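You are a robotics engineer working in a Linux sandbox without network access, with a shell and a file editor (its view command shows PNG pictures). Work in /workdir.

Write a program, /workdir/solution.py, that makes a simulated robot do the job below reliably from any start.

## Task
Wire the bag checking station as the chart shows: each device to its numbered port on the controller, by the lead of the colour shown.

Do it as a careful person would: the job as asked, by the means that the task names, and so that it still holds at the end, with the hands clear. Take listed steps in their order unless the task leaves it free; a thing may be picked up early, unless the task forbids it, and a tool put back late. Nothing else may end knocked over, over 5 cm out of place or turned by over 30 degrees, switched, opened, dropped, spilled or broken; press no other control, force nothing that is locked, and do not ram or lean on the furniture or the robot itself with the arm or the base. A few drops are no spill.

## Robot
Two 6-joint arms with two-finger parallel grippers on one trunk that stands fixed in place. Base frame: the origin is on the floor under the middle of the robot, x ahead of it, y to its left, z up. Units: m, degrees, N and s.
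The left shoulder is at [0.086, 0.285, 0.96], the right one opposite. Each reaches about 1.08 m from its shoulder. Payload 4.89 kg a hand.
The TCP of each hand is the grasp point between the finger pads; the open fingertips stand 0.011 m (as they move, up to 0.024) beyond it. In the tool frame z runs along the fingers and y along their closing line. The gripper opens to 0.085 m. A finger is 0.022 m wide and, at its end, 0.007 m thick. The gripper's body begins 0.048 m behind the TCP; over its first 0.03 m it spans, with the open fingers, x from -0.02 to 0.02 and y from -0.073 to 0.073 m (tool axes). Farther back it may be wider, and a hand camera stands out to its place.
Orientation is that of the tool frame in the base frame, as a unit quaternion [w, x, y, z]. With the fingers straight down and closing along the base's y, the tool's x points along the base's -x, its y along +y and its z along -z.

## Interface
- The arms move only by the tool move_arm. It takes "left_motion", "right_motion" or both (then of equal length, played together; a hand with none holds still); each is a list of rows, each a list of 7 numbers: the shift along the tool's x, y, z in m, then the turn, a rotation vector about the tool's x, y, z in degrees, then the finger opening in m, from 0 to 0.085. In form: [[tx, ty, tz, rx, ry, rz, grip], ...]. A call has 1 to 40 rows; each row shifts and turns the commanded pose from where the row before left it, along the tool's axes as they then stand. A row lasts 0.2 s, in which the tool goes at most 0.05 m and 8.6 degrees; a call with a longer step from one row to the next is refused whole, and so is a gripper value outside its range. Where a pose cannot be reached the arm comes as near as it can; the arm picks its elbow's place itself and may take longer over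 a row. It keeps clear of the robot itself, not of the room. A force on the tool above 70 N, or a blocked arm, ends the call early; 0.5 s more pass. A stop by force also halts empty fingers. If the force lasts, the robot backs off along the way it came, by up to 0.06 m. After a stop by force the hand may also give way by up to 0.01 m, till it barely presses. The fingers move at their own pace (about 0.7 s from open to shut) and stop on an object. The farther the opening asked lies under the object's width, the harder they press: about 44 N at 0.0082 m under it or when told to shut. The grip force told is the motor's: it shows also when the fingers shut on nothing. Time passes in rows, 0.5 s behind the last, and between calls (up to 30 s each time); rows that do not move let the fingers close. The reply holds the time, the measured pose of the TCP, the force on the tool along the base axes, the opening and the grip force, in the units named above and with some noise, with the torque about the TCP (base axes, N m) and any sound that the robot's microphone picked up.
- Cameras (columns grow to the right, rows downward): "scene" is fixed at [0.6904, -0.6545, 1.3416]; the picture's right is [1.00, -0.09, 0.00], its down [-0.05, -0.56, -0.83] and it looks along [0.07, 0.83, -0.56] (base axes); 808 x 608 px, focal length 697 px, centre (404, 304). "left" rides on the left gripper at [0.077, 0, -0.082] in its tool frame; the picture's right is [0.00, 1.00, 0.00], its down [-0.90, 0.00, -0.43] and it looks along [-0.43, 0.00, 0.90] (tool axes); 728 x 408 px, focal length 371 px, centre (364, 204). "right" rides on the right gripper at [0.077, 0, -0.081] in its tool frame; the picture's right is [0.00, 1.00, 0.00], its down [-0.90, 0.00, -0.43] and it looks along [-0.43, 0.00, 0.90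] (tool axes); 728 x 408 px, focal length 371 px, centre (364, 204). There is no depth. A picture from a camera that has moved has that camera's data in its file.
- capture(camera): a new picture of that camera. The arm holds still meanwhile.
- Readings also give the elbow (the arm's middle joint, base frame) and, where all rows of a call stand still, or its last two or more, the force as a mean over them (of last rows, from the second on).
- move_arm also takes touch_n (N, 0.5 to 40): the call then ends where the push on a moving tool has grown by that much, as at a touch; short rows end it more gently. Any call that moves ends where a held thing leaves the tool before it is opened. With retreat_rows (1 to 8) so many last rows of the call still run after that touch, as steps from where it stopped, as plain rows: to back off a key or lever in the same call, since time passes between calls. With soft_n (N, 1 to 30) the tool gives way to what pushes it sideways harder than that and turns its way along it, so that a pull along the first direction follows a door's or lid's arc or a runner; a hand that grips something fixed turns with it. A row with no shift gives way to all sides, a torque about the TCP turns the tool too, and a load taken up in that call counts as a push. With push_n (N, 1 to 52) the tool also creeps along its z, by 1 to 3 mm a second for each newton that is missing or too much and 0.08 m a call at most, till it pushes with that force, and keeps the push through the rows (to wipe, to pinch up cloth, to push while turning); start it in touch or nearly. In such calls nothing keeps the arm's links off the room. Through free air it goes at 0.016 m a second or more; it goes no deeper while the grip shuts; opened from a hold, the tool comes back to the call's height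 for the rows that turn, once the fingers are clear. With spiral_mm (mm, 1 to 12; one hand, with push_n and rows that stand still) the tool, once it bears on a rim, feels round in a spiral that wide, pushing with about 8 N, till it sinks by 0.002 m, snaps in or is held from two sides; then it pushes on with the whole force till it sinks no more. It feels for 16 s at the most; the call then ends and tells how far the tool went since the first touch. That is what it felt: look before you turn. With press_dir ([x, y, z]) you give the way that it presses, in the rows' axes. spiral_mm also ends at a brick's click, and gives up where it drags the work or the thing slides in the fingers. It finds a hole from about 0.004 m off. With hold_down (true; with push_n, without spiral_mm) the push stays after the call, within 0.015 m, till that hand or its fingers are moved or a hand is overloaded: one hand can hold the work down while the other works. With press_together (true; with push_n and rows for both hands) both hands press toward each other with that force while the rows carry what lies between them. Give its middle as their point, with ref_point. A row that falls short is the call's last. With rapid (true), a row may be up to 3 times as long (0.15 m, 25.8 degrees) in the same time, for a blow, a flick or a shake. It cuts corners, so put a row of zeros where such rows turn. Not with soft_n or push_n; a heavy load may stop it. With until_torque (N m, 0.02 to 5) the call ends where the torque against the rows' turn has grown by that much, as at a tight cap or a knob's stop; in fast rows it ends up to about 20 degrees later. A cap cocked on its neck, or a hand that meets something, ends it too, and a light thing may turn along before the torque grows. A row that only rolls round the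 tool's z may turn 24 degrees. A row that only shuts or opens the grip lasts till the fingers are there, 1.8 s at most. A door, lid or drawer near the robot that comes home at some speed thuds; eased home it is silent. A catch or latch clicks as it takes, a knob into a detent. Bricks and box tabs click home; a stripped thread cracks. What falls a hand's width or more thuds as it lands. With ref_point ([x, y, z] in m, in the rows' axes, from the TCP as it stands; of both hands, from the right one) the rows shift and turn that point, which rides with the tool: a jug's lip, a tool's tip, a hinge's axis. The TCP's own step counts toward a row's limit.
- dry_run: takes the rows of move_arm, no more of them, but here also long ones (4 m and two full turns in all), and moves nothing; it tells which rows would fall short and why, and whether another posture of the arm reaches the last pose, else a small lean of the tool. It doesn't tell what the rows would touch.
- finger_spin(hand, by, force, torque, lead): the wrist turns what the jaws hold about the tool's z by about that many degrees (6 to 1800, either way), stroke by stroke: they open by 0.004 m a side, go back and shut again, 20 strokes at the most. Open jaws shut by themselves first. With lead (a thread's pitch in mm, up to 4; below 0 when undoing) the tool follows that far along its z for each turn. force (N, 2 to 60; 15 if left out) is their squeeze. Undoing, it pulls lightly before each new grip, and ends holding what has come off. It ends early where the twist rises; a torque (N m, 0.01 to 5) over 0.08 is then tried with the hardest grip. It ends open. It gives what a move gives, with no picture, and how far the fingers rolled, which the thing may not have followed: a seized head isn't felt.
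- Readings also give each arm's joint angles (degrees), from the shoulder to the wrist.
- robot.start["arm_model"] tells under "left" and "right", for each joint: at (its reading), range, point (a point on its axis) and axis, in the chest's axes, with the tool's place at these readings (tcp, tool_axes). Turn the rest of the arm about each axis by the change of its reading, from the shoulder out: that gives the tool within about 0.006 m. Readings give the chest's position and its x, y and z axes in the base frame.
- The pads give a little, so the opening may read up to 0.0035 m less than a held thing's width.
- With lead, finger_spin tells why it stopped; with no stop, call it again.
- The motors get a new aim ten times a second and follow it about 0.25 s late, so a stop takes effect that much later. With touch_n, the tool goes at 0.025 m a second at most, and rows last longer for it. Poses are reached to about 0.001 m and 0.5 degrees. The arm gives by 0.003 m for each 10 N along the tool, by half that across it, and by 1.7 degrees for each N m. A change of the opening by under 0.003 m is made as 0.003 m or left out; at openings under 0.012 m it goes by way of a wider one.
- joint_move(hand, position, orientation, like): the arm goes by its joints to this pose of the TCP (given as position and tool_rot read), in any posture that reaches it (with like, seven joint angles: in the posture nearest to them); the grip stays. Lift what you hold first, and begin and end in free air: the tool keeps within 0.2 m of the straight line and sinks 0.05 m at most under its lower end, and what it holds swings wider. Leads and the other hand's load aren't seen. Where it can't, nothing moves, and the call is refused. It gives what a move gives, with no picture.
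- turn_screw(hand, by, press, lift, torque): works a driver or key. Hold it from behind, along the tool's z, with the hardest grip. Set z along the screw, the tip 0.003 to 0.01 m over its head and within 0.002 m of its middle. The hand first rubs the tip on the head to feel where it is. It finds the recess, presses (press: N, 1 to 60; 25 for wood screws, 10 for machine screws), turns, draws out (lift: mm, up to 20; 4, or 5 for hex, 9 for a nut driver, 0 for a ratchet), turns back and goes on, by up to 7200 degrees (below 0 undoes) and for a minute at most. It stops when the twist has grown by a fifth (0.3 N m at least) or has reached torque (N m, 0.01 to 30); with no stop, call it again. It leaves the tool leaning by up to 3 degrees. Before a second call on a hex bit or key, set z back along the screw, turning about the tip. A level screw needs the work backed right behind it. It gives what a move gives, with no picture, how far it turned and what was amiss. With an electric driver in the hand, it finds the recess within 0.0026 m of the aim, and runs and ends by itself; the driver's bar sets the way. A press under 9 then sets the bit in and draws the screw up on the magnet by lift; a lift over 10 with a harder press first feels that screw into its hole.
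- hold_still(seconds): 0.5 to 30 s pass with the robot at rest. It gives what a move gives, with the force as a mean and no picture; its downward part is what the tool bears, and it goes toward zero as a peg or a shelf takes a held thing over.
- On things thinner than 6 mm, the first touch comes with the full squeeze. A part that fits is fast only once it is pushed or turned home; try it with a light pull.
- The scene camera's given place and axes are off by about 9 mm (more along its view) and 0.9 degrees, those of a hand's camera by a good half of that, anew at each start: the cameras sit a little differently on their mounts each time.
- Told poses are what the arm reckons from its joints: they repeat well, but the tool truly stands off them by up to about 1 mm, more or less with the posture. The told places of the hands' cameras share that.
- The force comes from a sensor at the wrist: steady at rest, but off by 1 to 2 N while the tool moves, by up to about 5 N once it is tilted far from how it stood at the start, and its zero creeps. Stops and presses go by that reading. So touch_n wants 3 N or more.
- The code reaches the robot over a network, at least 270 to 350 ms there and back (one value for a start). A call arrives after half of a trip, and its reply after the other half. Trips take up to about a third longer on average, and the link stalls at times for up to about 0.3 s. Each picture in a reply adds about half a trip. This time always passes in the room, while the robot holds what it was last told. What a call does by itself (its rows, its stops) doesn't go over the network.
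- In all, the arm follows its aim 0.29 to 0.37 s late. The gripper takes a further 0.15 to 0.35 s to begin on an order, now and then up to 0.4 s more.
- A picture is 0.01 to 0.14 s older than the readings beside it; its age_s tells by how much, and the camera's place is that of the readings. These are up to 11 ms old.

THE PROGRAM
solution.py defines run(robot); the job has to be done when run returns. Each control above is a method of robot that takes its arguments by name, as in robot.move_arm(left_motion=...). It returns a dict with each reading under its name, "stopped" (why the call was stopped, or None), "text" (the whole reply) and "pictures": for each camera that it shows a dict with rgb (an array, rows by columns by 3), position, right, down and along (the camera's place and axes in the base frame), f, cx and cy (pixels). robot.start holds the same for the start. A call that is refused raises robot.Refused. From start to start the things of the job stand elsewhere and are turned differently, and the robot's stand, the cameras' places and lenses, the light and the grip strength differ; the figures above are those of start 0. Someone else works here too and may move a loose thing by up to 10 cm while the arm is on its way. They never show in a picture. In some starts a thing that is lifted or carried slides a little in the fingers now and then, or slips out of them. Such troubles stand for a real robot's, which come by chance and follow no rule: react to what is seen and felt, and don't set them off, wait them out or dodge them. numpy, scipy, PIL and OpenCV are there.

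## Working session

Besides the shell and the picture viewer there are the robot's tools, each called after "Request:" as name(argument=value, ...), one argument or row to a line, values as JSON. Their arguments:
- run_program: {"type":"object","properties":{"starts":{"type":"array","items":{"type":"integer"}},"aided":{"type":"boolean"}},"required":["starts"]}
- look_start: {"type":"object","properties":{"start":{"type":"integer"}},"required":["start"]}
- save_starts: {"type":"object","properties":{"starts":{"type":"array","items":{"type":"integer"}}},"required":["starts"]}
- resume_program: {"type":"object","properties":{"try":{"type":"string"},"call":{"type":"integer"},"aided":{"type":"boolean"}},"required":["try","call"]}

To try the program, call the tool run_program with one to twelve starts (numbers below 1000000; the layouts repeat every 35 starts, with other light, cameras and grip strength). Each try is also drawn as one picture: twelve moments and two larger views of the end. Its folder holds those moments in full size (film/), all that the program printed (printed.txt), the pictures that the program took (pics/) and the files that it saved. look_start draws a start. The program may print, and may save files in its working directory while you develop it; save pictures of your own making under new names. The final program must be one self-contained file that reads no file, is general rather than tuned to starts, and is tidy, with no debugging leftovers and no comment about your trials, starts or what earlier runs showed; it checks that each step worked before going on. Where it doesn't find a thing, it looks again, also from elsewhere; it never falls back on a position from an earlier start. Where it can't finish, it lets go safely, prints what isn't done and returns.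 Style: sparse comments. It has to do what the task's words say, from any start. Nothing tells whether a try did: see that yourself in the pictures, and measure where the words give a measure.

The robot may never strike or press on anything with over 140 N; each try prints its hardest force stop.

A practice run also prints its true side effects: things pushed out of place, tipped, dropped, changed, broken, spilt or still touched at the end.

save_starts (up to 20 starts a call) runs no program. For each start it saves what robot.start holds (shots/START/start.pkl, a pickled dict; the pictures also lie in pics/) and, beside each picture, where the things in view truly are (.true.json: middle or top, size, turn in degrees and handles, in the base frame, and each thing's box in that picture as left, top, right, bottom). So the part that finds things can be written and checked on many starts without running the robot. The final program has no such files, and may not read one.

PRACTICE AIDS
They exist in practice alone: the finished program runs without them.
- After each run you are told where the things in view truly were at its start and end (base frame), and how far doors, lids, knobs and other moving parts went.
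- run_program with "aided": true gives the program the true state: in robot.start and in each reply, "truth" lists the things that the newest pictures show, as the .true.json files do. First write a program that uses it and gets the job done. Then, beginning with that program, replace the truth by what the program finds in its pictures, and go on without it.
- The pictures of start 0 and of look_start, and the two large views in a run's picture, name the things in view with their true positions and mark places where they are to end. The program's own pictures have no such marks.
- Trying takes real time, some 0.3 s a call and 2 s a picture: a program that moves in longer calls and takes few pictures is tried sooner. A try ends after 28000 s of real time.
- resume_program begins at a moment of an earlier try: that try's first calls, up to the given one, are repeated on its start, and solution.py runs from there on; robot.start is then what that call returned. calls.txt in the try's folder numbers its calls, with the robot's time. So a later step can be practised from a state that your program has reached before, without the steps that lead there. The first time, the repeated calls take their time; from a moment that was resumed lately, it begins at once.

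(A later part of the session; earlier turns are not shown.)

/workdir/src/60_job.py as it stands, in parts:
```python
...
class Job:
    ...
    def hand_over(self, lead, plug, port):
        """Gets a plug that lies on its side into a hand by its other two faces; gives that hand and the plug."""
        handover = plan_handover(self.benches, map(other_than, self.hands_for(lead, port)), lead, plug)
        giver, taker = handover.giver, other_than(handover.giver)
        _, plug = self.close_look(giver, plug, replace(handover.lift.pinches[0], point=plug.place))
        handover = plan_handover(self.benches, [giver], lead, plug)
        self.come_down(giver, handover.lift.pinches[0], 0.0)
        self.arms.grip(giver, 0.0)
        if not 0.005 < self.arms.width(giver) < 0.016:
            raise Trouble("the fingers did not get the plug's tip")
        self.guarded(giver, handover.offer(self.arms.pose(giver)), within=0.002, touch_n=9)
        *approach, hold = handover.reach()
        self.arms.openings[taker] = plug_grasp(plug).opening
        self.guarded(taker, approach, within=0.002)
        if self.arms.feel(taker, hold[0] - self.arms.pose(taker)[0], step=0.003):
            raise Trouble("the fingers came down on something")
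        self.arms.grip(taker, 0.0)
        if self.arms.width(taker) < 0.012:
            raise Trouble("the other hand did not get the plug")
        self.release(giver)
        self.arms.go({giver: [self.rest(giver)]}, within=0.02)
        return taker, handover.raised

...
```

```bash
cd /workdir && cat src/40_plan.py
```

```text
# ---------------------------------------------------------------- planning

TILT, LIFT = 20.0, 0.045
# How far behind the front each tier of the station begins, and its height.
TIERS = ((0.0, 0.09), (0.008, 0.145), (0.022, 0.17))
# The free room to the left and to the right of the outermost ports, and before the boxes.
WALL_ROOM, SIDE_ROOM, TABLE_DEPTH = 0.17, 0.25, 0.28


@cache
def hand_points(opening):
    """Points all over the hand, in tool axes."""
    parts = finger_parts(opening) + [box_corners((-0.038, 0.038), (-0.03, 0.03), (-0.07, -0.15)),
                                     box_corners((-0.02, 0.02), (-0.045, 0.045), (-0.07, -0.15)),
                                     box_corners((-0.062, -0.03), (-0.022, 0.022), (-0.076, -0.125)),
                                     box_corners((0.055, 0.1), (-0.03, 0.03), (-0.065, -0.115))]
    points = np.vstack([np.linspace(a, b, 6) for part in parts for a, b in combinations(part, 2)])
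    return points[np.unique(np.round(points / 0.004), axis=0, return_index=True)[1]]


class Linkage:
    """An arm's joints, to tell beforehand how it would stand."""

    def __init__(self, start, hand):
        model, chest, axes = start["arm_model"][hand], np.array(start["chest position"]), np.array(start["chest axes"])
        real = np.ptp(model["range"], axis=1) > 0
        self.home, self.range = np.radians(model["at"])[real], np.radians(model["range"])[real]
        self.points, self.axes = chest + np.array(model["point"])[real] @ axes, np.array(model["axis"])[real] @ axes
        self.tool = chest + np.array(model["tcp"]) @ axes, (np.array(model["tool_axes"]) @ axes).T

    def stand(self, angles):
        turned, shift, points, axes = np.eye(3), np.zeros(3), [], []
        for angle, point, axis in zip(angles - self.home, self.points, self.axes):
            points.append(turned @ point + shift)
            axes.append(turned @ axis)
            turned = turned @ cv2.Rodrigues(axis * angle)[0]
            shift = points[-1] - turned @ point
        return np.array(points), np.array(axes), (turned @ self.tool[0] + shift, turned @ self.tool[1])

    def solve(self, pose, angles, margin=0.12):
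        """The joint angles for a pose, sought from the given ones; None where it is out of reach."""
        for _ in range(25):
            points, axes, (place, tool) = self.stand(angles)
            miss = np.r_[pose[0] - place, cv2.Rodrigues(pose[1] @ tool.T)[0].ravel()]
            if np.linalg.norm(miss) < 0.002:
                return angles if np.all((angles > self.range[:, 0] + margin) & (angles < self.range[:, 1] - margin)) else None
            slopes = np.c_[np.cross(axes, place - points), axes]
            step = slopes @ np.linalg.solve(slopes.T @ slopes + 1e-4 * np.eye(6), miss)
            angles = angles + step * min(1.0, 0.35 / np.abs(step).max())
        return None


@dataclass
class Bench:
    """The station as one hand knows it."""
    front: Front
    table: float
    ports: list
    arm: Linkage

    def at(self, along, gap, height):
        return self.front.at(along, self.table + height) - gap * self.front.inward

    def above(self, pose):
        """The pose raised to where the hand can pass over everything on the table."""
        return self.at(self.front.along(pose[0]), max(self.front.gap(pose[0]), 0.07), max(pose[0][2] - self.table, 0.17)), pose[1]

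    def at_edge(self, plug):
        return self.front.gap(plug.place) > TABLE_DEPTH - 0.025

    def from_wall(self, points):
        return self.front.along(points).min() - self.front.along(self.ports[0].place) + WALL_ROOM

    def room(self, pose, opening):
        """How far the hand in this pose stays from the boxes, the plugs in them and what stands beside them."""
        points = pose[0] + hand_points(round(opening, 3)) @ pose[1].T
        along, gap, height = self.front.along(points), self.front.gap(points), points[:, 2] - self.table
        blocks = [(gap + back, height - top) for back, top in TIERS]
        blocks.append((self.front.along(self.ports[-1].place) + SIDE_ROOM - along, height - 0.2))
        blocks += [(np.hypot(along - self.front.along(port.place), points[:, 2] - port.place[2]) - 0.009, gap - 0.035)
                   for port in self.ports if port.seated]
        return min(np.linalg.norm(np.maximum(blocks, 0), axis=1).min(), self.from_wall(points))

    def allows(self, poses, opening, spare=0.0):
        """Whether hand and arm get through these poses with this much to spare."""
        if min(self.room(pose, opening) for pose in poses) <= spare:
            return False
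        angles = self.arm.home
        for pose in poses:
            angles = self.arm.solve(pose, angles) if spare else self.arm.solve(pose, angles, margin=-0.03)
            if angles is None or self.from_wall(self.arm.stand(angles)[0]) < 0.045 + spare:
                return False
        return True

    def serves(self, port):
        """Whether the arm reaches the port with some bend left in it."""
        return self.arm.solve(Grasp(port.place + 0.015 * self.front.inward, self.front.heading, TILT, 0.016).pose(), self.arm.home) is not None

    def seat(self, port, colour):
        """The plug as it sits when it is home."""
        middle = self.front.at(self.front.along(port.place), port.place[2]) - self.front.inward * MODELS[port.shape].length / 2
        return Plug(colour, port.shape, np.r_[middle, self.front.heading, 0, 0])


class Clutter:
    """Tells where leads may be, leaving out the given pieces of the own one and what is thinner than thickness."""

    def __init__(self, views, place, own=None, left_out=(), colours=HUES, margin=0.0015, thickness=0.0):
        self.maps, self.level = [], place[2] + 0.005
        for view in views:
            scale = magnification(view, place)
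            masks = {colour: cv2.morphologyEx(colour_mask(view, colour), cv2.MORPH_OPEN, disc(thickness / 2 * scale)) for colour in HUES}
            skipped, grown = cover(view, left_out, 0.002 * scale), disc(margin * scale)
            leads = np.max([mask * (colour in colours) & ~(skipped * (colour == own)) for colour, mask in masks.items()], 0)
            self.maps.append((view, cv2.dilate(leads, grown), view.clear() & ~cv2.dilate(np.max(list(masks.values()), 0), grown)))

    def taken(self, points):
        """Low points may be hidden by the own lead; higher ones have to show a lead in every view."""
        shown, ruled_out = np.zeros((2, len(points)), bool)
        for view, leads, bare in self.maps:
            pixels = view.pixels(points)
            on = sample(leads, pixels) > 0.5
            shown |= on
            ruled_out |= np.where(points[:, 2] > self.level, ~on & (sample(view.clear(), pixels) > 0.5), sample(bare, pixels) > 0.5)
        return shown & ~ruled_out

    def footprint(self, bench, place):
        """What is taken round a place, as a search tree on the table's plane."""
        grid = box_corners(np.arange(-0.2, 0.2, 0.004), np.arange(-0.2, 0.2, 0.004), np.arange(0.002, 0.04, 0.005))
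        grid += place * [1, 1, 0] + bench.table * UP
        grid = grid[bench.front.gap(grid) > 0]
        return cKDTree(grid[self.taken(grid), :2])


@dataclass
class Grasp:
    """point is where the middle between the fingertips goes."""
    point: np.ndarray
    heading: float
    tilt: float
    opening: float
    crowding: float = 0.0

    def pose(self, back=0.0):
        axes = tool_axes(self.heading, self.tilt)
        return self.point - axes[:, 2] * (fingertip(self.opening) + back), axes

    def fits(self, bench, spare):
        return bench.allows([bench.above(self.pose(0.05)), self.pose(0.05), self.pose()], self.opening, spare)

    def swept(self, left, right):
        """Points that the fingers pass as they come down and shut on a thing reaching this far to each side."""
        outer = self.opening / 2 + 0.007
        across = np.r_[np.arange(-outer, -right, 0.0015), np.arange(outer, left, -0.0015)]
        local = box_corners(np.linspace(-0.011, 0.011, 9), across, np.arange(0, -0.045, -0.002))
        return self.point + local @ self.pose()[1].T


def plug_grasp(plug, play=0.008, shift=0.0):
    """A hold from which the plug can be pushed in, with this play on each side of it."""
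    return Grasp(plug.place + turn("z", plug.heading) @ [-0.002, shift, -0.002], plug.heading, TILT, plug.model.width + 2 * play)


def plan_grasp(bench, views, plug, spare, earlier=()):
    """The least crowded way to take the plug for pushing it in, if there is a free one."""
    clutter, half = Clutter(views, plug.place, plug.colour, [*plug_parts(plug)[:2], *earlier]), plug.model.width / 2
    over = box_corners(np.arange(-0.012, 0.027, 0.002), (-0.002, 0.002), (0.006, 0.009, 0.012))
    under = box_corners(np.arange(-0.013, 0.01, 0.001), (-half - 0.001, -half, half, half + 0.001), (-0.005, -0.003))
    grasps = []
    for play, shift in ((0.008, 0), (0.006, 0), (0.006, 0.003), (0.006, -0.003), (0.004, 0), (0.004, 0.0015), (0.004, -0.0015)):
        grasp = plug_grasp(plug, play, shift)
        passed = [grasp.swept(half - shift + 0.002, half + shift + 0.002), plug.points(over), plug.points(under)]
        grasp.crowding = clutter.taken(np.vstack(passed)).sum()
        if grasp.crowding <= 20 and grasp.fits(bench, spare):
            grasps.append(grasp)
    return min(grasps, key=lambda grasp: max(grasp.crowding, 3), default=None)


def plug_holds(bench, views, plug):
    """Ways to lift the plug just to lay it elsewhere; the fingertips stay above any cord beside it."""
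    parts, half = plug_parts(plug)[:2], plug.model.width / 2
    cords, plugs = (Clutter(views, plug.place, plug.colour, parts, thickness=thickness) for thickness in (0.0, 0.01))
    holds = []
    for about, tilt, along in product((0, 180), (0.0, 15.0, 30.0, 45.0), (0.0, 0.008, -0.008)):
        heading, middle = wrap(plug.heading + about), plug.points([along, 0, 0]) * [1, 1, 0]
        point = middle + 0.006 * (tilt > 0) * toward(heading) + (bench.table + 0.0015 + 0.011 * np.sin(np.radians(tilt))) * UP
        hold = Grasp(point, heading, tilt, plug.model.width + 0.009)
        if hold.fits(bench, 0.003):
            raised = tilt < 20 and cords.taken(hold.swept(half + 0.001, half + 0.001)).sum() > 20
            hold.point += 0.0027 * raised * UP
            swept = hold.swept(half + 0.002, half + 0.002)
            over = plug.points(box_corners(along + np.arange(-0.011, 0.0111, 0.001), (-0.002, 0, 0.002), (0.007, 0.01)))
            hold.crowding = (cords.taken(swept[swept[:, 2] > bench.table + 0.009 * raised]).sum() + 5 * plugs.taken(swept).sum()
                             + 5 * cords.taken(over).sum() + tilt ** 2 / 20 + 2000 * abs(along) + abs(heading) / 6)
            holds.append(hold)
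    return sorted(holds, key=lambda hold: hold.crowding)


def trace_cord(view, views, colour, start, heading, table):
    """Points along a cord in one view, 5 mm apart; at a fork it keeps to what lies on the table."""
    maps = {each: cv2.GaussianBlur(evidence(each, colour), (0, 0), 1.0) for each in views}
    points, unseen = [view.on_plane(view.pixels(start), UP * (table + 0.002), UP)], 0
    bends = np.arange(-48.0, 49.0, 4.0)
    ways = np.array([toward(bend) for bend in bends])
    while len(points) < 160 and unseen < 5:
        ahead = points[-1] + np.multiply.outer([0.003, 0.005, 0.007, 0.009, 0.012], ways @ turn("z", heading).T)
        levels = {each: sample(maps[each], each.pixels(ahead)) for each in views}
        lying = 0.6 * levels[view] + 0.4 * np.min(list(levels.values()), 0)
        best = np.argmax(ndimage.gaussian_filter1d(lying.mean(0), 1.5) - 0.15 * (bends / 48) ** 2)
        if levels[view][:, best].mean() < -0.2:
            break
        unseen = unseen + 1 if levels[view][1, best] < 0.1 else 0
        heading += bends[best]
        points.append(ahead[1, best])
    return np.array(points[:len(points) - unseen])


def cord_pieces(cord):
    return [point + box_corners(*[(-0.003, 0.003)] * 3) for point in cord]


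@dataclass
class Site:
    """A place on a cord: how much cord runs to the plug, how much of that is slack, and the ways to pinch it."""
    place: np.ndarray
    length: float
    slack: float
    pinches: list
    cost: float


def cord_sites(bench, views, lead, cord):
    """Where the cord lies on the table and can be pinched."""
    sites = []
    for k in range(4, len(cord) - 2, 2):
        stretch, tries = cord[k - 2:k + 3], lead.tries("drag", cord[k], 0.02)
        if tries > 1 or bench.front.gap(cord[k]) > TABLE_DEPTH - 0.015 or any(
                sample(evidence(view, lead.colour), view.pixels(stretch)).mean() < -0.1 for view in views):
            continue
        along, pinches = heading_of(stretch[-1] - stretch[0]), []
        for tilt, heading in product((0.0, 15.0, 30.0), sorted((along, wrap(along + 180)), key=abs)):
            point = cord[k] + 0.0075 * (tilt > 0) * toward(heading) + (0.011 * np.sin(np.radians(tilt)) - 0.0015) * UP
            pinch = Grasp(point, heading, tilt, 0.016)
            if bench.room(pinch.pose(), pinch.opening) > 0.006:
                pinches.append(pinch)
        if pinches:
            clutter = Clutter(views, cord[k], lead.colour, cord_pieces(cord[max(0, k - 8):k + 9]), margin=0.001)
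            crowding = clutter.taken(pinches[0].swept(0.003, 0.003)).sum()
            slack = 0.005 * k - np.linalg.norm(cord[k] - cord[0])
            cost = 0.005 * k + 2 * slack + 0.004 * min(crowding, 200) + 0.3 * tries + 0.001 * pinches[0].tilt
            sites.append(Site(cord[k], 0.005 * k, slack, pinches, cost))
    chosen = []
    for site in sorted(sites, key=lambda site: site.cost):
        if len(chosen) < 4 and all(abs(site.length - other.length) > 0.025 for other in chosen):
            site.pinches = [pinch for pinch in site.pinches if pinch.fits(bench, 0.005)]
            chosen += [site] * bool(site.pinches)
    return chosen


@dataclass
class Drag:
    """The pinched cord is lifted, swung round its plug and drawn away from it."""
    plug: Plug
    site: Site
    swing: float
    draw: float
    pinches: list

    @property
    def arm(self):
        return (self.site.place - self.plug.place) * [1, 1, 0]

    def shift(self, swing, draw):
        return turn("z", swing) @ self.arm * (1 + draw / np.linalg.norm(self.arm)) - self.arm

    def end(self):
        return self.site.place + self.shift(self.swing, self.draw + self.site.slack / 2)

    def way(self, pose):
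        lift, draw = np.clip(0.35 * self.site.length, 0.015, 0.09), self.draw + self.site.slack / 2
        short = lift ** 2 / (2 * np.linalg.norm(self.arm))
        stages = [(0, 0, 0.012), *((swing, -short, lift) for swing in np.linspace(0, self.swing, 4)),
                  (self.swing, draw - short, lift), (self.swing, draw, 0.015)]
        return [(self.site.place + self.shift(swing, out) + turn("z", swing) @ (pose[0] - self.site.place) + up * UP,
                 turn("z", swing) @ pose[1]) for swing, out, up in stages]

    def landed(self, part=1.0):
        """The plug afterwards, if it makes this part of the turn."""
        way = turn("z", self.swing) @ self.arm / np.linalg.norm(self.arm)
        trailing = wrap(heading_of(-self.arm) - self.plug.heading) * min(1.0, self.site.length / 0.15)
        heading = wrap(self.plug.heading + part * (self.swing + trailing))
        return Plug(self.plug.colour, self.plug.shape, np.r_[self.plug.place + self.draw * way, heading, 0, 0])


@dataclass
class Lift:
    """The plug itself is lifted and laid down elsewhere."""
    plug: Plug
    shift: np.ndarray
    swing: float
    pinches: list

    def way(self, pose):
        return [(self.plug.place + part * self.shift + turn("z", part * self.swing) @ (pose[0] - self.plug.place) + up * UP,
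                 turn("z", part * self.swing) @ pose[1]) for part, up in ((0, LIFT), (0.5, LIFT), (1, LIFT), (1, 0.0005))]

    def landed(self, part=1.0):
        """The plug afterwards, if its cord lets it keep this part of the move."""
        heading = wrap(self.plug.heading + part * self.swing)
        return Plug(self.plug.colour, self.plug.shape, np.r_[self.plug.place + part * self.shift, heading, 0, 0])


@dataclass
class Handover:
    """One hand holds a plug up by its tip; as the hands lean apart, the other gets it a quarter turn round."""
    giver: str
    lift: Lift

    @property
    def raised(self):
        plug = self.lift.landed()
        plug.pose[2] += LIFT
        return plug

    def leaning(self, hand, pose):
        plug = self.raised
        lean = Rotation.from_rotvec((45 if hand == "right" else -45) * toward(plug.heading), degrees=True).as_matrix()
        return plug.place + lean @ (pose[0] - plug.place), lean @ pose[1]

    def offer(self, pose):
        way = self.lift.way(pose)
        return [*way[:2], self.leaning(self.giver, way[2])]

    def reach(self):
        return [self.leaning(other_than(self.giver), plug_grasp(self.raised).pose(back)) for back in (0.12, 0.025, -0.002)]


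def tip_pinch(plug, about):
    return Grasp(plug.place + turn("z", plug.heading) @ [0.027, 0, -0.003], wrap(plug.heading + about), 0.0, 0.022)


def plan_handover(benches, givers, lead, plug):
    """A handover that both arms have room for, about midway between the lead's ports."""
    for giver, about, aside, gap in product(givers, (0, 180), (0.0, 0.05, -0.05), (0.13, 0.17)):
        bench, pinch = benches[giver], tip_pinch(plug, about)
        spot = bench.at(np.mean([bench.front.along(port.place) for port in lead.ports]) + aside, gap, 0.025)
        handover = Handover(giver, Lift(plug, spot - plug.place, wrap(bench.front.heading - plug.heading), [pinch]))
        if (pinch.fits(bench, 0.004) and bench.allows([pinch.pose(), *handover.offer(pinch.pose())], pinch.opening, 0.004)
                and benches[other_than(giver)].allows(handover.reach(), 0.032, 0.004)):
            return handover
    raise Trouble("there is no room to turn the plug over")


def overhang(bench, views, colour):
    """Where a cord runs over the table's edge, if one does."""
    rim = bench.at(np.arange(*(bench.front.along(bench.ports[k].place) + beyond for k, beyond in ((0, -0.1), (-1, 0.15))), 0.001),
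                   TABLE_DEPTH + 0.012, 0.002)
    levels = ndimage.gaussian_filter1d(sum(sample(colour_mask(view, colour), view.pixels(rim)) for view in views), 3.0)
    return rim[np.argmax(levels)] if levels.max() > 0.3 else None


def hanging_pinch(views, colour, rim):
    """A pinch square to the hanging cord, close behind its plug."""
    grid = rim + np.moveaxis(np.mgrid[-0.14:0.02:0.002, -0.14:0.14:0.002, -0.38:0.04:0.003], 0, -1)
    shown = np.all([sample(cv2.dilate(colour_mask(view, colour), disc(1)), view.pixels(grid)) > 0.5 for view in views], 0)
    if shown.sum() < 30:
        raise Trouble("nothing was seen to hang from the table")
    pieces = ndimage.label(ndimage.maximum_filter(shown, 5))[0] * shown
    cord = grid[pieces == np.argmax(np.bincount(pieces[shown]))]
    reach = np.linalg.norm(cord - rim, axis=1)
    length = max(0.85 * reach.max() - 0.04, min(reach.max(), 0.03))
    middle, higher = (cord[np.argsort(np.abs(reach - each))[:60]].mean(0) for each in (length, length - 0.05))
    way = (higher - middle) / max(np.linalg.norm(higher - middle), 1e-6)
    heading, tilt = heading_of(way * [1, 1 - way[2] ** 2, 0] + [0.4, 0, 0]), np.clip(np.degrees(np.arcsin(way[2])), 0, 45)
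    return Grasp(middle + 0.015 * tool_axes(heading, tilt)[:, 2], heading, tilt, 0.05)


def haul_way(bench, views, lead, pinch):
    """Takes a hanging plug up and lays it in the open, pointing toward its port."""
    front, (start, axes) = bench.front, pinch.pose()
    goal, other = (front.along(port.place) for port in sorted(lead.ports, key=lambda port: bool(port.seated)))
    heading, middle = front.heading + 100 * np.sign(goal - other), bench.at((goal + other) / 2, 0.15, 0.0)
    taken = Clutter(views, middle, colours=set(HUES) - {lead.colour}).footprint(bench, middle)

    def cost(spot):
        plug = spot - np.outer((0.02, 0.04, 0.06), toward(heading))
        return 0.2 * abs(front.gap(spot) - 0.12) - min(0.03, taken.query(plug[:, :2])[0].min())

    spots = [bench.at(along, gap, 0.015) for along in np.linspace(goal, other, 21)[3:13] for gap in (0.09, 0.12, 0.15, 0.18)]
    for spot in sorted(spots, key=cost):
        way = [(bench.at(front.along(start), TABLE_DEPTH + 0.07, start[2] - bench.table), axes),
               (bench.at(front.along(start), TABLE_DEPTH + 0.07, 0.13), tool_axes(pinch.heading, pinch.tilt / 2)),
               Grasp(spot + 0.08 * UP, heading, 0, 0).pose(), Grasp(spot, heading, 0, 0).pose()]
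        if bench.allows(way, 0.02, 0.003):
            return way
    raise DeadEnd("there is no room to lay the hanging plug")


class Remedies:
    """The ways to get a plug that cannot be taken as it lies into the open, each with a cost."""

    def __init__(self, bench, views, lead, plug):
        self.bench, self.views, self.lead, self.plug = bench, views, lead, plug
        boot = plug.points([-plug.model.length / 2 - 0.011, 0, 0])
        self.cord = max((trace_cord(view, views, plug.colour, boot, plug.heading + 180, bench.table) for view in views), key=len)
        self.near_edge = np.clip((bench.front.gap(self.cord).max() - TABLE_DEPTH + 0.06) / 0.04, 0, 1)
        wired, parts = {port.seated for port in bench.ports} - {plug.colour}, plug_parts(plug) + cord_pieces(self.cord[:24])
        self.wired, self.others, self.own, self.plugs = (
            Clutter(views, plug.place, plug.colour, parts, colours, thickness=thickness).footprint(bench, plug.place)
            for colours, thickness in ((wired, 0.0), (set(HUES) - {plug.colour}, 0.0), ([plug.colour], 0.0), (HUES, 0.01)))

    def overdrawn(self, place, goal, length):
        """Whether a place this far along the cord cannot go to the goal because the lead's other end is plugged in."""
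        sure = max(self.lead.span + 0.05, 0.005 * len(self.cord) - 0.05) - length
        return any(port.seated and np.linalg.norm(goal - port.place) > max(sure, np.linalg.norm(place - port.place))
                   for port in self.lead.ports)

    def landing(self, landed, floppy):
        line = landed.points(np.outer((-0.025, -0.012, 0, 0.012, 0.026), [1, 0, 0]))[:, :2]
        others, own = (max(0.0, 1 - tree.query(line)[0].min() / 0.03) for tree in (self.others, self.own))
        return ((0.6 - 0.3 * floppy) * others + 0.6 * (1 - floppy) * own + 0.004 * max(0.0, abs(landed.heading) - 100)
                + 8 * max(0.0, self.bench.front.gap(landed.place) - TABLE_DEPTH + 0.06) + 12 * max(0.0, 0.03 - self.room(landed)))

    def room(self, landed):
        return self.bench.room(plug_grasp(landed).pose(), 0.032)

    def drags(self):
        for site, swing, draw in product(cord_sites(self.bench, self.views, self.lead, self.cord),
                                         np.arange(-90, 91, 15.0), (0.03, 0.05, 0.07, 0.09, 0.12)):
            drag = Drag(self.plug, site, swing, draw, site.pinches)
            end, landed, floppy = drag.end(), drag.landed(), min(1.0, site.length / 0.2)
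            if self.bench.front.gap(end) < TABLE_DEPTH + 0.01 and not self.overdrawn(site.place, end, site.length):
                passed = [self.cord[:round(site.length / 0.005)], np.linspace(self.plug.place, landed.place, 25),
                          np.linspace(site.place, end, 25)]
                snags = sum(self.wired.query(line[:, :2])[0].min() < 0.004 for line in passed)
                yield (0.2 + site.cost + 0.2 * snags + 0.5 * np.linalg.norm(end - site.place) + self.landing(landed, floppy)
                       + self.near_edge * (0.1 + 3 * draw) + 0.003 * floppy * max(0.0, abs(swing) - 45)
                       + 12 * max(0.0, 0.015 - self.room(drag.landed(1 - 0.6 * floppy)))), drag

    def lifts(self):
        plug = self.plug
        tries, nearby = (self.lead.tries("lift", plug.place, within) for within in (0.01, 0.06))
        holds = plug_holds(self.bench, self.views, plug) if tries < 3 else []
        holds = holds[2 * tries:] or holds
        holds = [hold for hold in holds if hold.crowding < holds[0].crowding + 30]
        # A rolled plug stays rolled in the fingers; drawn by its cord it is free to turn.
        hardship = 0.2 * tries + 0.1 * nearby + self.lead.tries("rolled", plug.place)
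        tail = self.cord[20] if len(self.cord) > 20 else plug.points([-0.125, 0, 0])
        steps = np.arange(-0.12, 0.121, 0.015)
        for x, y, swing in product(steps, steps, (-40, 0, 40)) if holds else ():
            shift = np.array([x, y, 0.0])
            lift = Lift(plug, shift, wrap(heading_of(plug.place + shift - tail) - plug.heading) + swing, holds)
            backward = np.linalg.norm(plug.place - tail) - np.linalg.norm(plug.place + shift - tail)
            if (0.02 * min(1 + nearby, 4) < np.hypot(x, y) < 0.15 and self.bench.front.gap(plug.place + shift) > 0.05
                    and not self.overdrawn(plug.place, plug.place + shift, 0.0)):
                buries = self.plugs.query(np.linspace(tail, plug.place + shift, 20)[8:, :2])[0].min() < 0.008
                yield (0.0015 * holds[0].crowding + hardship + np.hypot(x, y) + 3 * max(0.0, backward)
                       + 0.002 * abs(swing) + 0.0005 * abs(lift.swing) + 0.2 * buries + self.landing(lift.landed(), 0.0)), lift

    def best(self, takers):
        """The cheapest remedy that the arm has room for, with one pinch; after it one of the takers should get the plug."""
        least, best = np.inf, None
        parts = (1.0, 0.5) if self.lead.tries("lift", self.plug.place, 0.12) > 1 else (1.0,)
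        for cost, remedy in sorted([*self.drags(), *self.lifts()], key=lambda item: item[0]):
            for part in parts:
                if cost < least and not any(plug_grasp(remedy.landed(part)).fits(taker, 0.006) for taker in takers):
                    cost += 0.4 * part
            for pinch in remedy.pinches:
                if cost < least and self.bench.allows(remedy.way(pinch.pose()), pinch.opening, 0.003):
                    least, best = cost, replace(remedy, pinches=[pinch])
        return best
```

```bash
cd /workdir && cat src/00_head.py src/50_arms.py && cat dev/hook.py tools/build.sh tools/br.sh
```

```text
"""Wires the bag checking station as its chart shows."""
from contextlib import suppress
from dataclasses import dataclass, field, replace
from functools import cache
from itertools import combinations, islice, permutations, product

import cv2
import numpy as np
from scipy import ndimage
from scipy.optimize import least_squares, linear_sum_assignment
from scipy.spatial import cKDTree
from scipy.spatial.transform import Rotation

HANDS = ("left", "right")
UP = np.array([0.0, 0.0, 1.0])


class Trouble(Exception):
    """A step did not work."""


class DeadEnd(Trouble):
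    """The same step would not work a second time."""


# A picture that makes no sense may also upset the fitting.
FAILURES = (Trouble, ValueError, IndexError, cv2.error)


def other_than(hand):
    return HANDS[hand == "left"]


def turn(axis, degrees):
    return Rotation.from_euler(axis, degrees, degrees=True).as_matrix()


def toward(heading):
    return turn("z", heading)[:, 0]


def heading_of(vector):
    return float(np.degrees(np.arctan2(vector[1], vector[0])))


def wrap(degrees):
    return (degrees + 180) % 360 - 180


def tool_axes(heading, tilt):
    """Fingers down, leaning forward along the heading, the camera behind them."""
    return turn("z", heading) @ turn("y", -tilt) @ np.diag([-1.0, 1.0, -1.0])


# ---------------------------------------------------------------- moving

def steps_between(start, goal, step):
    """Poses on the straight way from one pose to another, the goal last."""
    spin = Rotation.from_matrix(start[1].T @ goal[1]).as_rotvec()
    count = max(1, int(np.ceil(max(np.linalg.norm(goal[0] - start[0]) / step, np.degrees(np.linalg.norm(spin)) / 7.5))))
    return [(start[0] + (goal[0] - start[0]) * part, start[1] @ Rotation.from_rotvec(spin * part).as_matrix())
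            for part in np.arange(1, count + 1) / count]


class Arms:
    def __init__(self, robot):
        self.robot, self.reading, self.heard = robot, robot.start, set()
        self.openings = dict.fromkeys(HANDS, 0.085)
        self.mounts = {hand: np.zeros(6) for hand in HANDS}

    def pose(self, hand):
        turned = Rotation.from_quat(np.roll(self.reading[f"{hand}_tool_rot"], -1))
        return np.array(self.reading[f"{hand}_position"]), turned.as_matrix()

    def width(self, hand):
        return self.reading[f"{hand}_gripper_width"]

    def force(self, hand):
        return np.array(self.reading[f"{hand}_wrist_force"])

    def path(self, hand, way, step=0.04):
        poses = [self.pose(hand)]
        for goal in way:
            poses += steps_between(poses[-1], goal, step)
        return poses

    def rows(self, hand, way, step=0.04):
        poses = self.path(hand, way, step)
        return [np.r_[(b[0] - a[0]) @ a[1], Rotation.from_matrix(a[1].T @ b[1]).as_rotvec(degrees=True),
                      self.openings[hand]].tolist() for a, b in zip(poses, poses[1:])]

    def play(self, motions, **options):
        """Runs rows for one hand or both; tells whether they were stopped."""
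        count = max(map(len, motions.values()))
        motions = {f"{hand}_motion": rows + [[0.0] * 6 + rows[-1][6:]] * (count - len(rows)) for hand, rows in motions.items()}
        for first in range(0, count, 40):
            try:
                self.reading = self.robot.move_arm(**{name: rows[first:first + 40] for name, rows in motions.items()}, **options)
            except self.robot.Refused as refusal:
                raise Trouble(f"a move was refused: {refusal}") from None
            self.listen(self.reading)
            if self.reading["stopped"]:
                return True
        return False

    def miss(self, hand, goal):
        """How far the fingertips are from where this pose has them."""
        place, axes = self.pose(hand)
        return np.linalg.norm(place - goal[0]) + 0.05 * Rotation.from_matrix(axes.T @ goal[1]).magnitude()

    def go(self, ways, within=0.006, step=0.04, **options):
        """Takes each hand along its poses, through free air."""
        for _ in range(3):
            if self.play({hand: self.rows(hand, way, step) for hand, way in ways.items()}, **options):
                raise Trouble("a move was stopped: " + self.reading["stopped"])
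            ways = {hand: way[-1:] for hand, way in ways.items() if self.miss(hand, way[-1]) > within}
            if not ways:
                return
        if any(self.miss(hand, way[-1]) > within + 0.003 for hand, way in ways.items()):
            raise Trouble("a pose was not reached")

    def feel(self, hand, shift, force=3.5, step=0.002):
        """Creeps on till a touch; tells whether there was one."""
        place, axes = self.pose(hand)
        return self.play({hand: self.rows(hand, [(place + shift, axes)], step)}, touch_n=force)

    def listen(self, reply):
        """A plug snaps as it goes home and pops as it comes out."""
        self.heard |= {sound for sound in ("snap", "pop") if sound in str(reply.get("heard"))}

    def grip(self, hand, opening):
        self.openings[hand] = min(opening, 0.085)
        self.play({hand: [[0.0] * 6 + [self.openings[hand]]] * 2})

    def look(self, hand, like=None):
        """like is a view whose colour cast holds for this one too."""
        reply = self.robot.capture(camera=hand)
        self.listen(reply)
        view = View(reply["pictures"][hand], hand, self.mounts, self.pose(hand), self.width(hand))
        if like:
            view.kept["usual grey"] = usual_grey(like)
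        return view


# ---------------- development logging
import pickle, time as _time
class _Rec:
    def __init__(s, robot): s.r = robot; s.start = robot.start; s.Refused = robot.Refused; s.log = [('start', {}, s.strip(robot.start))]; s.n = 0
    def strip(s, r):
        r = dict(r)
        if r.get('pictures'): r['pictures'] = {c: {k: v for k, v in p.items() if k != 'rgb'} for c, p in r['pictures'].items()}
        return r
    def __getattr__(s, name):
        def call(**kw):
            r = getattr(s.r, name)(**kw); s.log.append((name, kw, s.strip(r))); _N[0] = len(s.log) - 1; _LAST[0] = r
            return r
        return call
_N = [0]; _LAST = [None]; _OUT = []
def _f(x):
    if isinstance(x, Plug): return f"{x.colour[0]}({x.pose[0]:.4f},{x.pose[1]:.4f},{x.pose[2]:.4f} h{x.pose[3]:.0f} p{x.pose[4]:.0f} r{x.pose[5]:.0f} f{x.fit:.2f})"
    if isinstance(x, Grasp): return f"G({x.point[0]:.3f},{x.point[1]:.3f} h{x.heading:.0f} t{x.tilt:.0f} w{x.opening:.3f} c{x.crowding:.0f})"
    if isinstance(x, Drag): return f"D(s{x.site.length:.3f} {_f(x.pinches[0])} swing{x.swing:.0f} draw{x.draw} -> {_f(x.landed())})"
    if isinstance(x, Lift): return f"L({_f(x.pinches[0])} swing{x.swing:.0f} draw0 -> {_f(x.landed())})"
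    if isinstance(x, Port): return f"P({x.place[1]:.4f},{x.place[2]:.4f})"
    if isinstance(x, Lead): return x.colour
    if isinstance(x, (View, Bench, Front, Job, Arms, Remedies)): return ''
    if isinstance(x, np.ndarray): return str(np.round(x, 4).tolist()) if x.size < 5 else f'[{len(x)}]'
    if isinstance(x, (list, tuple)): return ' '.join(filter(None, map(_f, x[:4])))
    if isinstance(x, float): return f'{x:.4f}'
    return str(x)
def _say(*a): _OUT.append(f'{_N[0]:3d} ' + ' '.join(map(str, a)))
def _spy(owner, name, args=False, result=True, pre=False, post=None):
    get = owner.get if isinstance(owner, dict) else lambda n: getattr(owner, n, None)
    f = get(name)
    if f is None: return
    def g(*a, **k):
        if pre: _say(name.upper(), _f([x for x in a if _f(x)]))
        try: r = f(*a, **k)
        except Exception as e:
            if not getattr(e, 'said', 0): _say('  !!', name, e if isinstance(e, Trouble) else __import__('traceback').format_exc()); e.said = 1
            raise
        if result: _say(' ', name, _f(a) if args else '', '->', _f(r), post(*a) if post else '')
        return r
    owner.__setitem__(name, g) if isinstance(owner, dict) else setattr(owner, name, g)
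_G = globals()
for _n in ('find_plugs', 'plan_grasp', 'look_again', 'fit_held', 'sight_port', 'cord_offset', 'overhang', 'hanging_pinch'): _spy(_G, _n)
for _n in ('step', 'connect', 'press_home', 'hand_over'): _spy(Job, _n, result=False, pre=True)
_spy(Remedies, 'best'); _spy(Job, 'order')
for _n in ('haul', 'lift', 'drag', 'pick', 'carry', 'insert'): _spy(Job, _n, result=False)
_spy(Job, 'review', result=False); _spy(Job, 'stands_out', args=True); _spy(_G, 'plug_in_port')
_spy(Job, 'come_down'); _spy(Job, 'touch_table', post=lambda s, h: s.benches[h].table)
_spy(Arms, 'grip', args=True, post=lambda s, h, o: (s.width(h), s.reading[h + '_gripper_force']))
_spy(Arms, 'feel', post=lambda s, h, *a: f"{s.pose(h)[0]} F{s.reading[h + '_wrist_force']}")
_play = Arms.play
def _p(s, m, **o):
    r = _play(s, m, **o); h = list(m)[0]
    if 'push_n' in o or s.reading.get('heard') or o.get('touch_n') == 36 or (r and o.get('touch_n', 99) > 5): _say('  play', 'spiral' if 'push_n' in o else o.get('touch_n'), s.pose(h)[0], s.reading[h + '_wrist_force'], s.reading.get('heard'), (s.reading['stopped'] or '')[26:90])
    return r
Arms.play = _p
_wire = Job.wire
def _w(j):
    pickle.dump((j.arms.mounts, {h: (b.front.point, b.front.heading, b.table) for h, b in j.benches.items()}, [(p.place, p.shape, p.on_controller) for p in j.ports]), open('state.pkl', 'wb'))
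    _say('LEADS', [(int(l.number), l.colour, _f(l.ports)) for l in j.leads]); _wire(j)
Job.wire = _w
_run = run
def run(robot):
    rec = _Rec(robot)
    try: _run(rec)
    finally:
        _say('END t', _LAST[0].get('t'), 'cpu', round(_time.process_time(), 1))
        pickle.dump(rec.log, open('log.pkl', 'wb')); open('trace.txt', 'w').write('\n'.join(_OUT) + '\n')
#!/bin/bash
cd /workdir; cat src/*.py "$@" > solution.py; python -c "import ast;ast.parse(open('solution.py').read())"; python -m pyflakes solution.py 2>/dev/null | head; wc -l solution.py
#!/bin/bash
# br.sh RUN pattern : brief trace
grep -v "feel\|come_down  \|sight_port\|play 36\|plug_in_port\|cord_off\|stands_out\|grip" runs/$1/trace.txt | cut -c1-140 | sed -n "${2:-1,\$}p"
```

```bash
cd /workdir && sed -i 's/if not 0.005 < self.arms.width(giver) < 0.016:/if not 0.005 < self.arms.width(giver) < 0.0105:/; s/raise Trouble("the fingers did not get the plug.s tip")/raise Trouble("the fingers did not get the plug'"'"'s tip by its flats")/' src/60_job.py && grep -n "plug's tip" -B2 src/60_job.py && tools/build.sh dev/hook.py && cat src/10_view.py src/15_colour.py src/20_station.py
```

```text
210-        self.arms.grip(giver, 0.0)
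211-        if not 0.005 < self.arms.width(giver) < 0.0105:
212:            raise Trouble("the fingers did not get the plug's tip by its flats")
1958 solution.py

# ---------------------------------------------------------------- cameras

class View:
    """A picture of a hand camera; its place follows that camera's mount correction."""

    def __init__(self, picture, hand, mounts, tool, opening):
        self.rgb = np.ascontiguousarray(picture["rgb"])
        self.hand, self.mounts, self.tool, self.opening = hand, mounts, tool, opening
        self.told_place = np.array(picture["position"], float)
        axes = np.array([picture["right"], picture["down"], picture["along"]], float).T
        self.told_axes = Rotation.from_matrix(axes).as_matrix()
        self.lens = np.array([[picture["f"], 0, picture["cx"] - 0.5],
                              [0, picture["f"], picture["cy"] - 0.5], [0, 0, 1]])
        self.grey = cv2.cvtColor(self.rgb, cv2.COLOR_RGB2GRAY)
        self.kept = {}

    def pose(self, mount=None):
        mount = self.mounts[self.hand] if mount is None else mount
        return (self.told_place + self.told_axes @ mount[:3],
                self.told_axes @ cv2.Rodrigues(mount[3:].copy())[0])

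    def pixels(self, points):
        place, axes = self.pose()
        local = (np.asarray(points) - place) @ axes @ self.lens.T
        return local[..., :2] / np.maximum(local[..., 2:], 1e-4)

    def rays(self, pixels, mount=None):
        place, axes = self.pose(mount)
        pixels = np.asarray(pixels, float)
        flat = (pixels - self.lens[:2, 2]) / self.lens[0, 0]
        rays = np.concatenate([flat, np.ones_like(flat[..., :1])], -1) @ axes.T
        return place, rays / np.linalg.norm(rays, axis=-1, keepdims=True)

    def on_plane(self, pixels, point, normal):
        place, rays = self.rays(pixels)
        return place + rays * ((point - place) @ normal / (rays @ normal))[..., None]

    def flatten(self, image, corner, column_step, row_step, size):
        """The image as it falls on a plane grid."""
        place, axes = self.pose()
        grid = self.lens @ axes.T @ np.array([column_step, row_step, corner - place]).T
        return cv2.warpPerspective(image, grid, size, flags=cv2.INTER_LINEAR | cv2.WARP_INVERSE_MAP)

    def clear(self):
        """1 where the hand's own fingers cannot be in the picture."""
        if "clear" not in self.kept:
            mask = np.ones(self.grey.shape, np.uint8)
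            place, axes = self.tool
            for part in finger_parts(self.opening, 0.003):
                hull = cv2.convexHull(np.clip(self.pixels(place + part @ axes.T), -3e3, 3e3).astype(np.int32))
                cv2.fillConvexPoly(mask, hull, 0)
            mask[:2] = mask[-2:] = mask[:, :2] = mask[:, -2:] = 0
            self.kept["clear"] = mask
        return self.kept["clear"]


def fingertip(opening):
    """How far the fingertips stand beyond the TCP."""
    return np.sqrt(0.0575 ** 2 - (opening / 2 - 0.0055) ** 2) - 0.0329


def box_corners(xs, ys, zs):
    return np.array([[x, y, z] for x in xs for y in ys for z in zs])


def finger_parts(opening, margin=0.0):
    """Convex pieces of both fingers and their links, in tool axes."""
    tip, half, m = fingertip(opening), opening / 2, margin

    def cut(x, inner, outer, z):
        return box_corners((-x - m, x + m), (inner - m, outer + m), (z,))

    knuckle = cut(0.014, half, half + 0.031, tip - 0.047)
    root = cut(0.011, half, half + 0.015, tip - 0.034)
    pieces = [np.vstack([cut(0.011, half, half + 0.007, tip + m), root]),
              np.vstack([root, knuckle]),
              np.vstack([cut(0.0195, half, half + 0.014, tip - 0.039), cut(0.0195, 0.007, 0.02, -0.075)]),
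              np.vstack([knuckle, cut(0.014, 0.045, 0.068, -0.068 - 0.2 * opening)])]
    return pieces + [piece * [1, -1, 1] for piece in pieces]


def meet(places, rays, owner, count):
    """For each owner, the point nearest to all of its rays."""
    across = np.eye(3) - rays[:, :, None] * rays[:, None, :]
    left, right = np.zeros((count, 3, 3)), np.zeros((count, 3))
    np.add.at(left, owner, across)
    np.add.at(right, owner, np.einsum("nij,nj->ni", across, places))
    return np.linalg.solve(left + 1e-9 * np.eye(3), right[..., None])[..., 0]


def peak(score):
    """The highest value of a score map and its place to a fraction of a cell."""
    row, column = np.unravel_index(np.argmax(score), score.shape)
    if not (0 < row < score.shape[0] - 1 and 0 < column < score.shape[1] - 1):
        return -1.0, np.array([column, row], float)

    def shift(a, b, c):
        return 0.5 * (a - c) / min(a - 2 * b + c, -1e-9)

    return float(score[row, column]), np.array([column + shift(*score[row, column - 1:column + 2]),
                                                row + shift(*score[row - 1:row + 2, column])])


# ---------------------------------------------------------------- colours

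HUES = {"red": 3.0, "yellow": 49.0, "green": 125.0, "blue": 219.0}
CHROMA = {"red": (1.0, -0.5, -0.5), "yellow": (0.5, 0.5, -1.0), "green": (-0.5, 1.0, -0.5), "blue": (-1.0, 0.0, 1.0)}


def usual_grey(view):
    if "usual grey" not in view.kept:
        some = cv2.GaussianBlur(view.rgb.astype(np.float32), (0, 0), 0.6)[::4, ::4].reshape(-1, 3)
        view.kept["usual grey"] = np.maximum(np.median(some[some.sum(1) >= np.percentile(some.sum(1), 55)], 0), 1)
    return view.kept["usual grey"]


def balanced(view):
    """The picture with its colour cast taken out, the usual grey at 1."""
    if "balanced" not in view.kept:
        view.kept["balanced"] = cv2.GaussianBlur(view.rgb.astype(np.float32), (0, 0), 0.6) / usual_grey(view)
    return view.kept["balanced"]


def chroma(view, colour):
    if ("chroma", colour) not in view.kept:
        view.kept["chroma", colour] = balanced(view) @ np.float32(CHROMA[colour])
    return view.kept["chroma", colour]


def colour_mask(view, colour):
    if ("mask", colour) not in view.kept:
        hue, saturation, value = cv2.split(cv2.cvtColor(balanced(view), cv2.COLOR_RGB2HSV))
        near = np.abs(wrap(hue - HUES[colour])) < (20 if colour in ("red", "yellow") else 28)
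        view.kept["mask", colour] = (near & (saturation > 0.3) & (saturation * value > 0.13)).astype(np.uint8)
    return view.kept["mask", colour]


# ---------------------------------------------------------------- the station

@dataclass
class Front:
    """The upright plane of the boxes' fronts; heading points into the boxes."""
    point: np.ndarray
    heading: float

    @property
    def inward(self):
        return toward(self.heading)

    @property
    def rightward(self):
        return toward(self.heading - 90)

    def gap(self, points):
        return (self.point - points) @ self.inward

    def along(self, points):
        return (points - self.point) @ self.rightward

    def at(self, along, z):
        return self.point * [1, 1, 0] + np.multiply.outer(along, self.rightward) + np.multiply.outer(z, UP)


class Strip:
    """A part of the front plane, drawn as seen from straight ahead."""

    def __init__(self, front, middle, half_width, half_height, cell):
        self.cell, self.right = cell, front.rightward
        self.size = (2 * round(half_width / cell) + 1, 2 * round(half_height / cell) + 1)
        self.corner = middle - (self.right * (self.size[0] // 2) - UP * (self.size[1] // 2)) * cell

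    def draw(self, view, image=None):
        image = view.grey.astype(np.float32) if image is None else image
        return view.flatten(image, self.corner, self.right * self.cell, -UP * self.cell, self.size)

    def point(self, cells):
        cells = np.asarray(cells, float) * self.cell
        return self.corner + cells[..., :1] * self.right - cells[..., 1:] * UP


def stereo_points(first, second):
    sift = cv2.SIFT_create(contrastThreshold=0.015)
    found = [sift.detectAndCompute(cv2.normalize(v.grey, None, 0, 255, cv2.NORM_MINMAX), v.clear())
             for v in (first, second)]
    if min(len(keys) for keys, _ in found) < 2:
        return np.zeros((0, 3))
    (place_a, rays_a), (place_b, rays_b) = [v.rays([k.pt for k in keys])
                                            for v, (keys, _) in zip((first, second), found)]
    normals = np.cross(rays_a, place_b - place_a)
    normals /= np.linalg.norm(normals, axis=1, keepdims=True)
    allowed = (np.abs(normals @ rays_b.T) < 0.012).astype(np.uint8)
    pairs = np.array([(m[0].queryIdx, m[0].trainIdx)
                      for m in cv2.BFMatcher().knnMatch(found[0][1], found[1][1], 2, allowed)
                      if len(m) == 2 and m[0].distance < 0.75 * m[1].distance], int).reshape(-1, 2)
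    count = len(pairs)
    points = meet(np.repeat([place_a, place_b], count, 0), np.vstack([rays_a[pairs[:, 0]], rays_b[pairs[:, 1]]]),
                  np.tile(np.arange(count), 2), count)
    depth = np.einsum("ni,ni->n", points - place_a, rays_a[pairs[:, 0]])
    return points[(depth > 0.1) & (depth < 0.8)]


def upright_plane(points):
    """The upright plane before the robot that carries the widest spread of marks."""
    best, front = 0, None
    for heading in np.arange(-30.0, 30.1, 0.5):
        depth, along = points @ toward(heading), points @ toward(heading - 90)
        for distance in np.unique(np.round(depth / 0.003)) * 0.003:
            on = np.abs(depth - distance) < 0.006
            if on.sum() > best:
                low, high = np.percentile(points[on, 2], (15, 85))
                cells = {(round(a / 0.01), round(z / 0.012)) for a, z in zip(along[on], points[on, 2])}
                score = len(cells) * min(1.0, (high - low) / 0.02) ** 2
                if score > best:
                    middle = np.median(points[on], 0)
                    best, front = score, Front(middle + toward(heading) * (np.median(depth[on]) - middle @ toward(heading)), heading)
    if best < 15:
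        raise Trouble("the fronts of the boxes were not found")
    return front


def follow_marks(views, front, reach):
    """Corners on the front plane, each with its pixel in every view that shows it."""
    strip, half = Strip(front, front.point, 0.55, 0.055, 0.0005), 14
    search = round(reach / strip.cell)
    drawn = [cv2.GaussianBlur(strip.draw(v), (0, 0), 1.0) for v in views]
    valid = [cv2.erode(strip.draw(v, v.clear()), np.ones((2 * half + 1,) * 2), borderValue=0) for v in views]
    grid = strip.point(np.stack(np.meshgrid(np.arange(strip.size[0]), np.arange(strip.size[1])), -1))
    nearness = [ok / np.linalg.norm(grid - v.pose()[0], axis=-1) for v, ok in zip(views, valid)]
    nearest, tracks = np.argmax(nearness, 0), []
    for k, image in enumerate(drawn):
        corners = cv2.goodFeaturesToTrack(image, 40, 0.08, 14, mask=valid[k] * (nearest == k), blockSize=9)
        for x, y in ([] if corners is None else corners[:, 0].astype(int)):
            patch = image[y - half:y + half + 1, x - half:x + half + 1]
            track = [(k, views[k].pixels(strip.point((x, y))))]
            for j, other in enumerate(drawn):
                if j == k or not valid[j][y, x]:
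                    continue
                left, top = max(0, x - half - search), max(0, y - half - search)
                area = other[top:y + half + search + 1, left:x + half + search + 1]
                score, place = peak(cv2.matchTemplate(area, patch, cv2.TM_CCOEFF_NORMED))
                if score > 0.85:
                    track.append((j, views[j].pixels(strip.point(place + (left + half, top + half)))))
            if len(track) >= 3:
                tracks.append(track)
    return tracks


def adjust_mount(views, tracks):
    """The mount correction that makes the rays of each mark meet, and the marks."""
    owner = np.array([k for k, track in enumerate(tracks) for _ in track])
    shown = np.array([j for track in tracks for j, _ in track])
    pixels = np.array([p for track in tracks for _, p in track])

    def misses(mount):
        places, rays = np.zeros((2, len(owner), 3))
        for j, view in enumerate(views):
            places[shown == j], rays[shown == j] = view.rays(pixels[shown == j], mount)
        points = meet(places, rays, owner, len(tracks))
        seen = points[owner] - places
        return np.cross(seen / np.linalg.norm(seen, axis=1, keepdims=True), rays) * views[0].lens[0, 0], points

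    mount, good = views[0].mounts[views[0].hand], np.ones(len(tracks), bool)
    for limit in (3.0, 1.5, 1.2):
        mount = least_squares(lambda m: np.r_[misses(m)[0][good[owner]].ravel(), m[:3] / 0.005, m[3:] / 0.01],
                              mount, loss="soft_l1", f_scale=0.5, x_scale=0.01).x
        miss, points = misses(mount)
        worst = np.zeros(len(tracks))
        np.maximum.at(worst, owner, np.linalg.norm(miss, axis=1))
        good = worst < max(limit, np.median(worst))
    return mount, points[good]


def calibrate(views, front):
    """Corrects one camera's mount; gives the front plane as this camera sees it."""
    for reach in (0.012, 0.004):
        tracks = follow_marks(views, front, reach)
        if len(tracks) < 15:
            raise Trouble("too few marks on the boxes to set the camera by")
        views[0].mounts[views[0].hand], points = adjust_mount(views, tracks)
        along, gap = front.along(points), front.gap(points)
        line = least_squares(lambda c: c[0] + c[1] * along - gap, [np.median(gap), 0.0],
                             loss="cauchy", f_scale=0.0005).x
        front = Front(front.point - line[0] * front.inward, front.heading - np.degrees(line[1]))
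    return front


@dataclass(eq=False)
class Port:
    place: np.ndarray
    shape: str
    on_controller: bool
    seated: str = ""
    used: bool = False
    home: bool = False


def port_pattern(shape, on_controller, cell):
    """A dark hole with a thin light rim, on a dark or a light face."""
    fine = cell / 4
    across, down = (4 * (2 * round(half / cell) + 1) for half in ((0.011, 0.0085) if shape == "square" else (0.008, 0.008)))
    x, y = np.meshgrid((np.arange(across) - (across - 1) / 2) * fine, (np.arange(down) - (down - 1) / 2) * fine)
    outside = np.maximum(np.abs(x) - 0.0065, np.abs(y) - 0.0045) if shape == "square" else np.hypot(x, y) - 0.0032
    hole, rim, face = (0.0, 1.0, 0.1) if on_controller else (0.0, 0.8, 1.0)
    pattern = np.select([outside < 0, outside < 0.0007], [hole, rim], face).astype(np.float32)
    return cv2.resize(cv2.GaussianBlur(pattern, (0, 0), 0.0006 / fine), None, fx=0.25, fy=0.25, interpolation=cv2.INTER_AREA)


def port_scores(views, strip, shape, on_controller):
    """How well a port fits at each cell of the strip, over the views that show that cell."""
    pattern = port_pattern(shape, on_controller, strip.cell)
    rows, columns = (n // 2 for n in pattern.shape)
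    total, weights = np.zeros((2, strip.size[1], strip.size[0]), np.float32)
    for view in views:
        image = cv2.copyMakeBorder(strip.draw(view), rows, rows, columns, columns, cv2.BORDER_REPLICATE)
        weight = cv2.erode(strip.draw(view, view.clear()), np.ones(pattern.shape), borderValue=0)
        total += weight * cv2.matchTemplate(image, pattern, cv2.TM_CCOEFF_NORMED)
        weights += weight
    return total / np.maximum(weights, min(2, len(views)))


def find_ports(views, front):
    """The ports of the one row that runs along the boxes, from left to right."""
    strip = Strip(front, front.point, 0.55, 0.045, 0.0005)
    found = []
    for shape in ("square", "round"):
        for on_controller in (True, False):
            score = port_scores(views, strip, shape, on_controller)
            tops = (score == cv2.dilate(score, np.ones((21, 21)))) & (score > (0.5 if on_controller else 0.8))
            for row, column in zip(*np.nonzero(tops)):
                place = strip.point(peak(score[row - 2:row + 3, column - 2:column + 3])[1] + (column - 2, row - 2))
                found.append((score[row, column], Port(place, shape, on_controller)))
    found.sort(key=lambda item: -item[0])
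    rows = [[item for item in found if abs(item[1].place[2] - port.place[2]) < 0.0025] for _, port in found]
    ports = []
    for _, port in max(rows, key=lambda row: sum(score ** 4 for score, _ in row), default=[]):
        if all(np.linalg.norm(port.place - other.place) > 0.025 for other in ports):
            ports.append(port)
    return sorted(ports, key=lambda port: front.along(port.place))


def merged(rows, front):
    ports = []
    for port in (port for row in rows for port in row):
        if all(np.linalg.norm(port.place - other.place) > 0.025 for other in ports):
            ports.append(port)
    return sorted(ports, key=lambda port: front.along(port.place))


def sight_port(view, front, port):
    """Where the port shows between the fingers; else where the survey had it."""
    surveyed = front.at(front.along(port.place), port.place[2])
    pattern = port_pattern(port.shape, port.on_controller, 0.00025)[8:-8, 10:-10]
    strip = Strip(front, surveyed, *(np.array(pattern.shape[::-1]) // 2 * 0.00025 + 0.005), 0.00025)
    score, cell = peak(cv2.matchTemplate(strip.draw(view), pattern, cv2.TM_CCOEFF_NORMED))
    return strip.point(cell + np.array(pattern.shape[::-1]) // 2) if score > 0.45 else surveyed
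```

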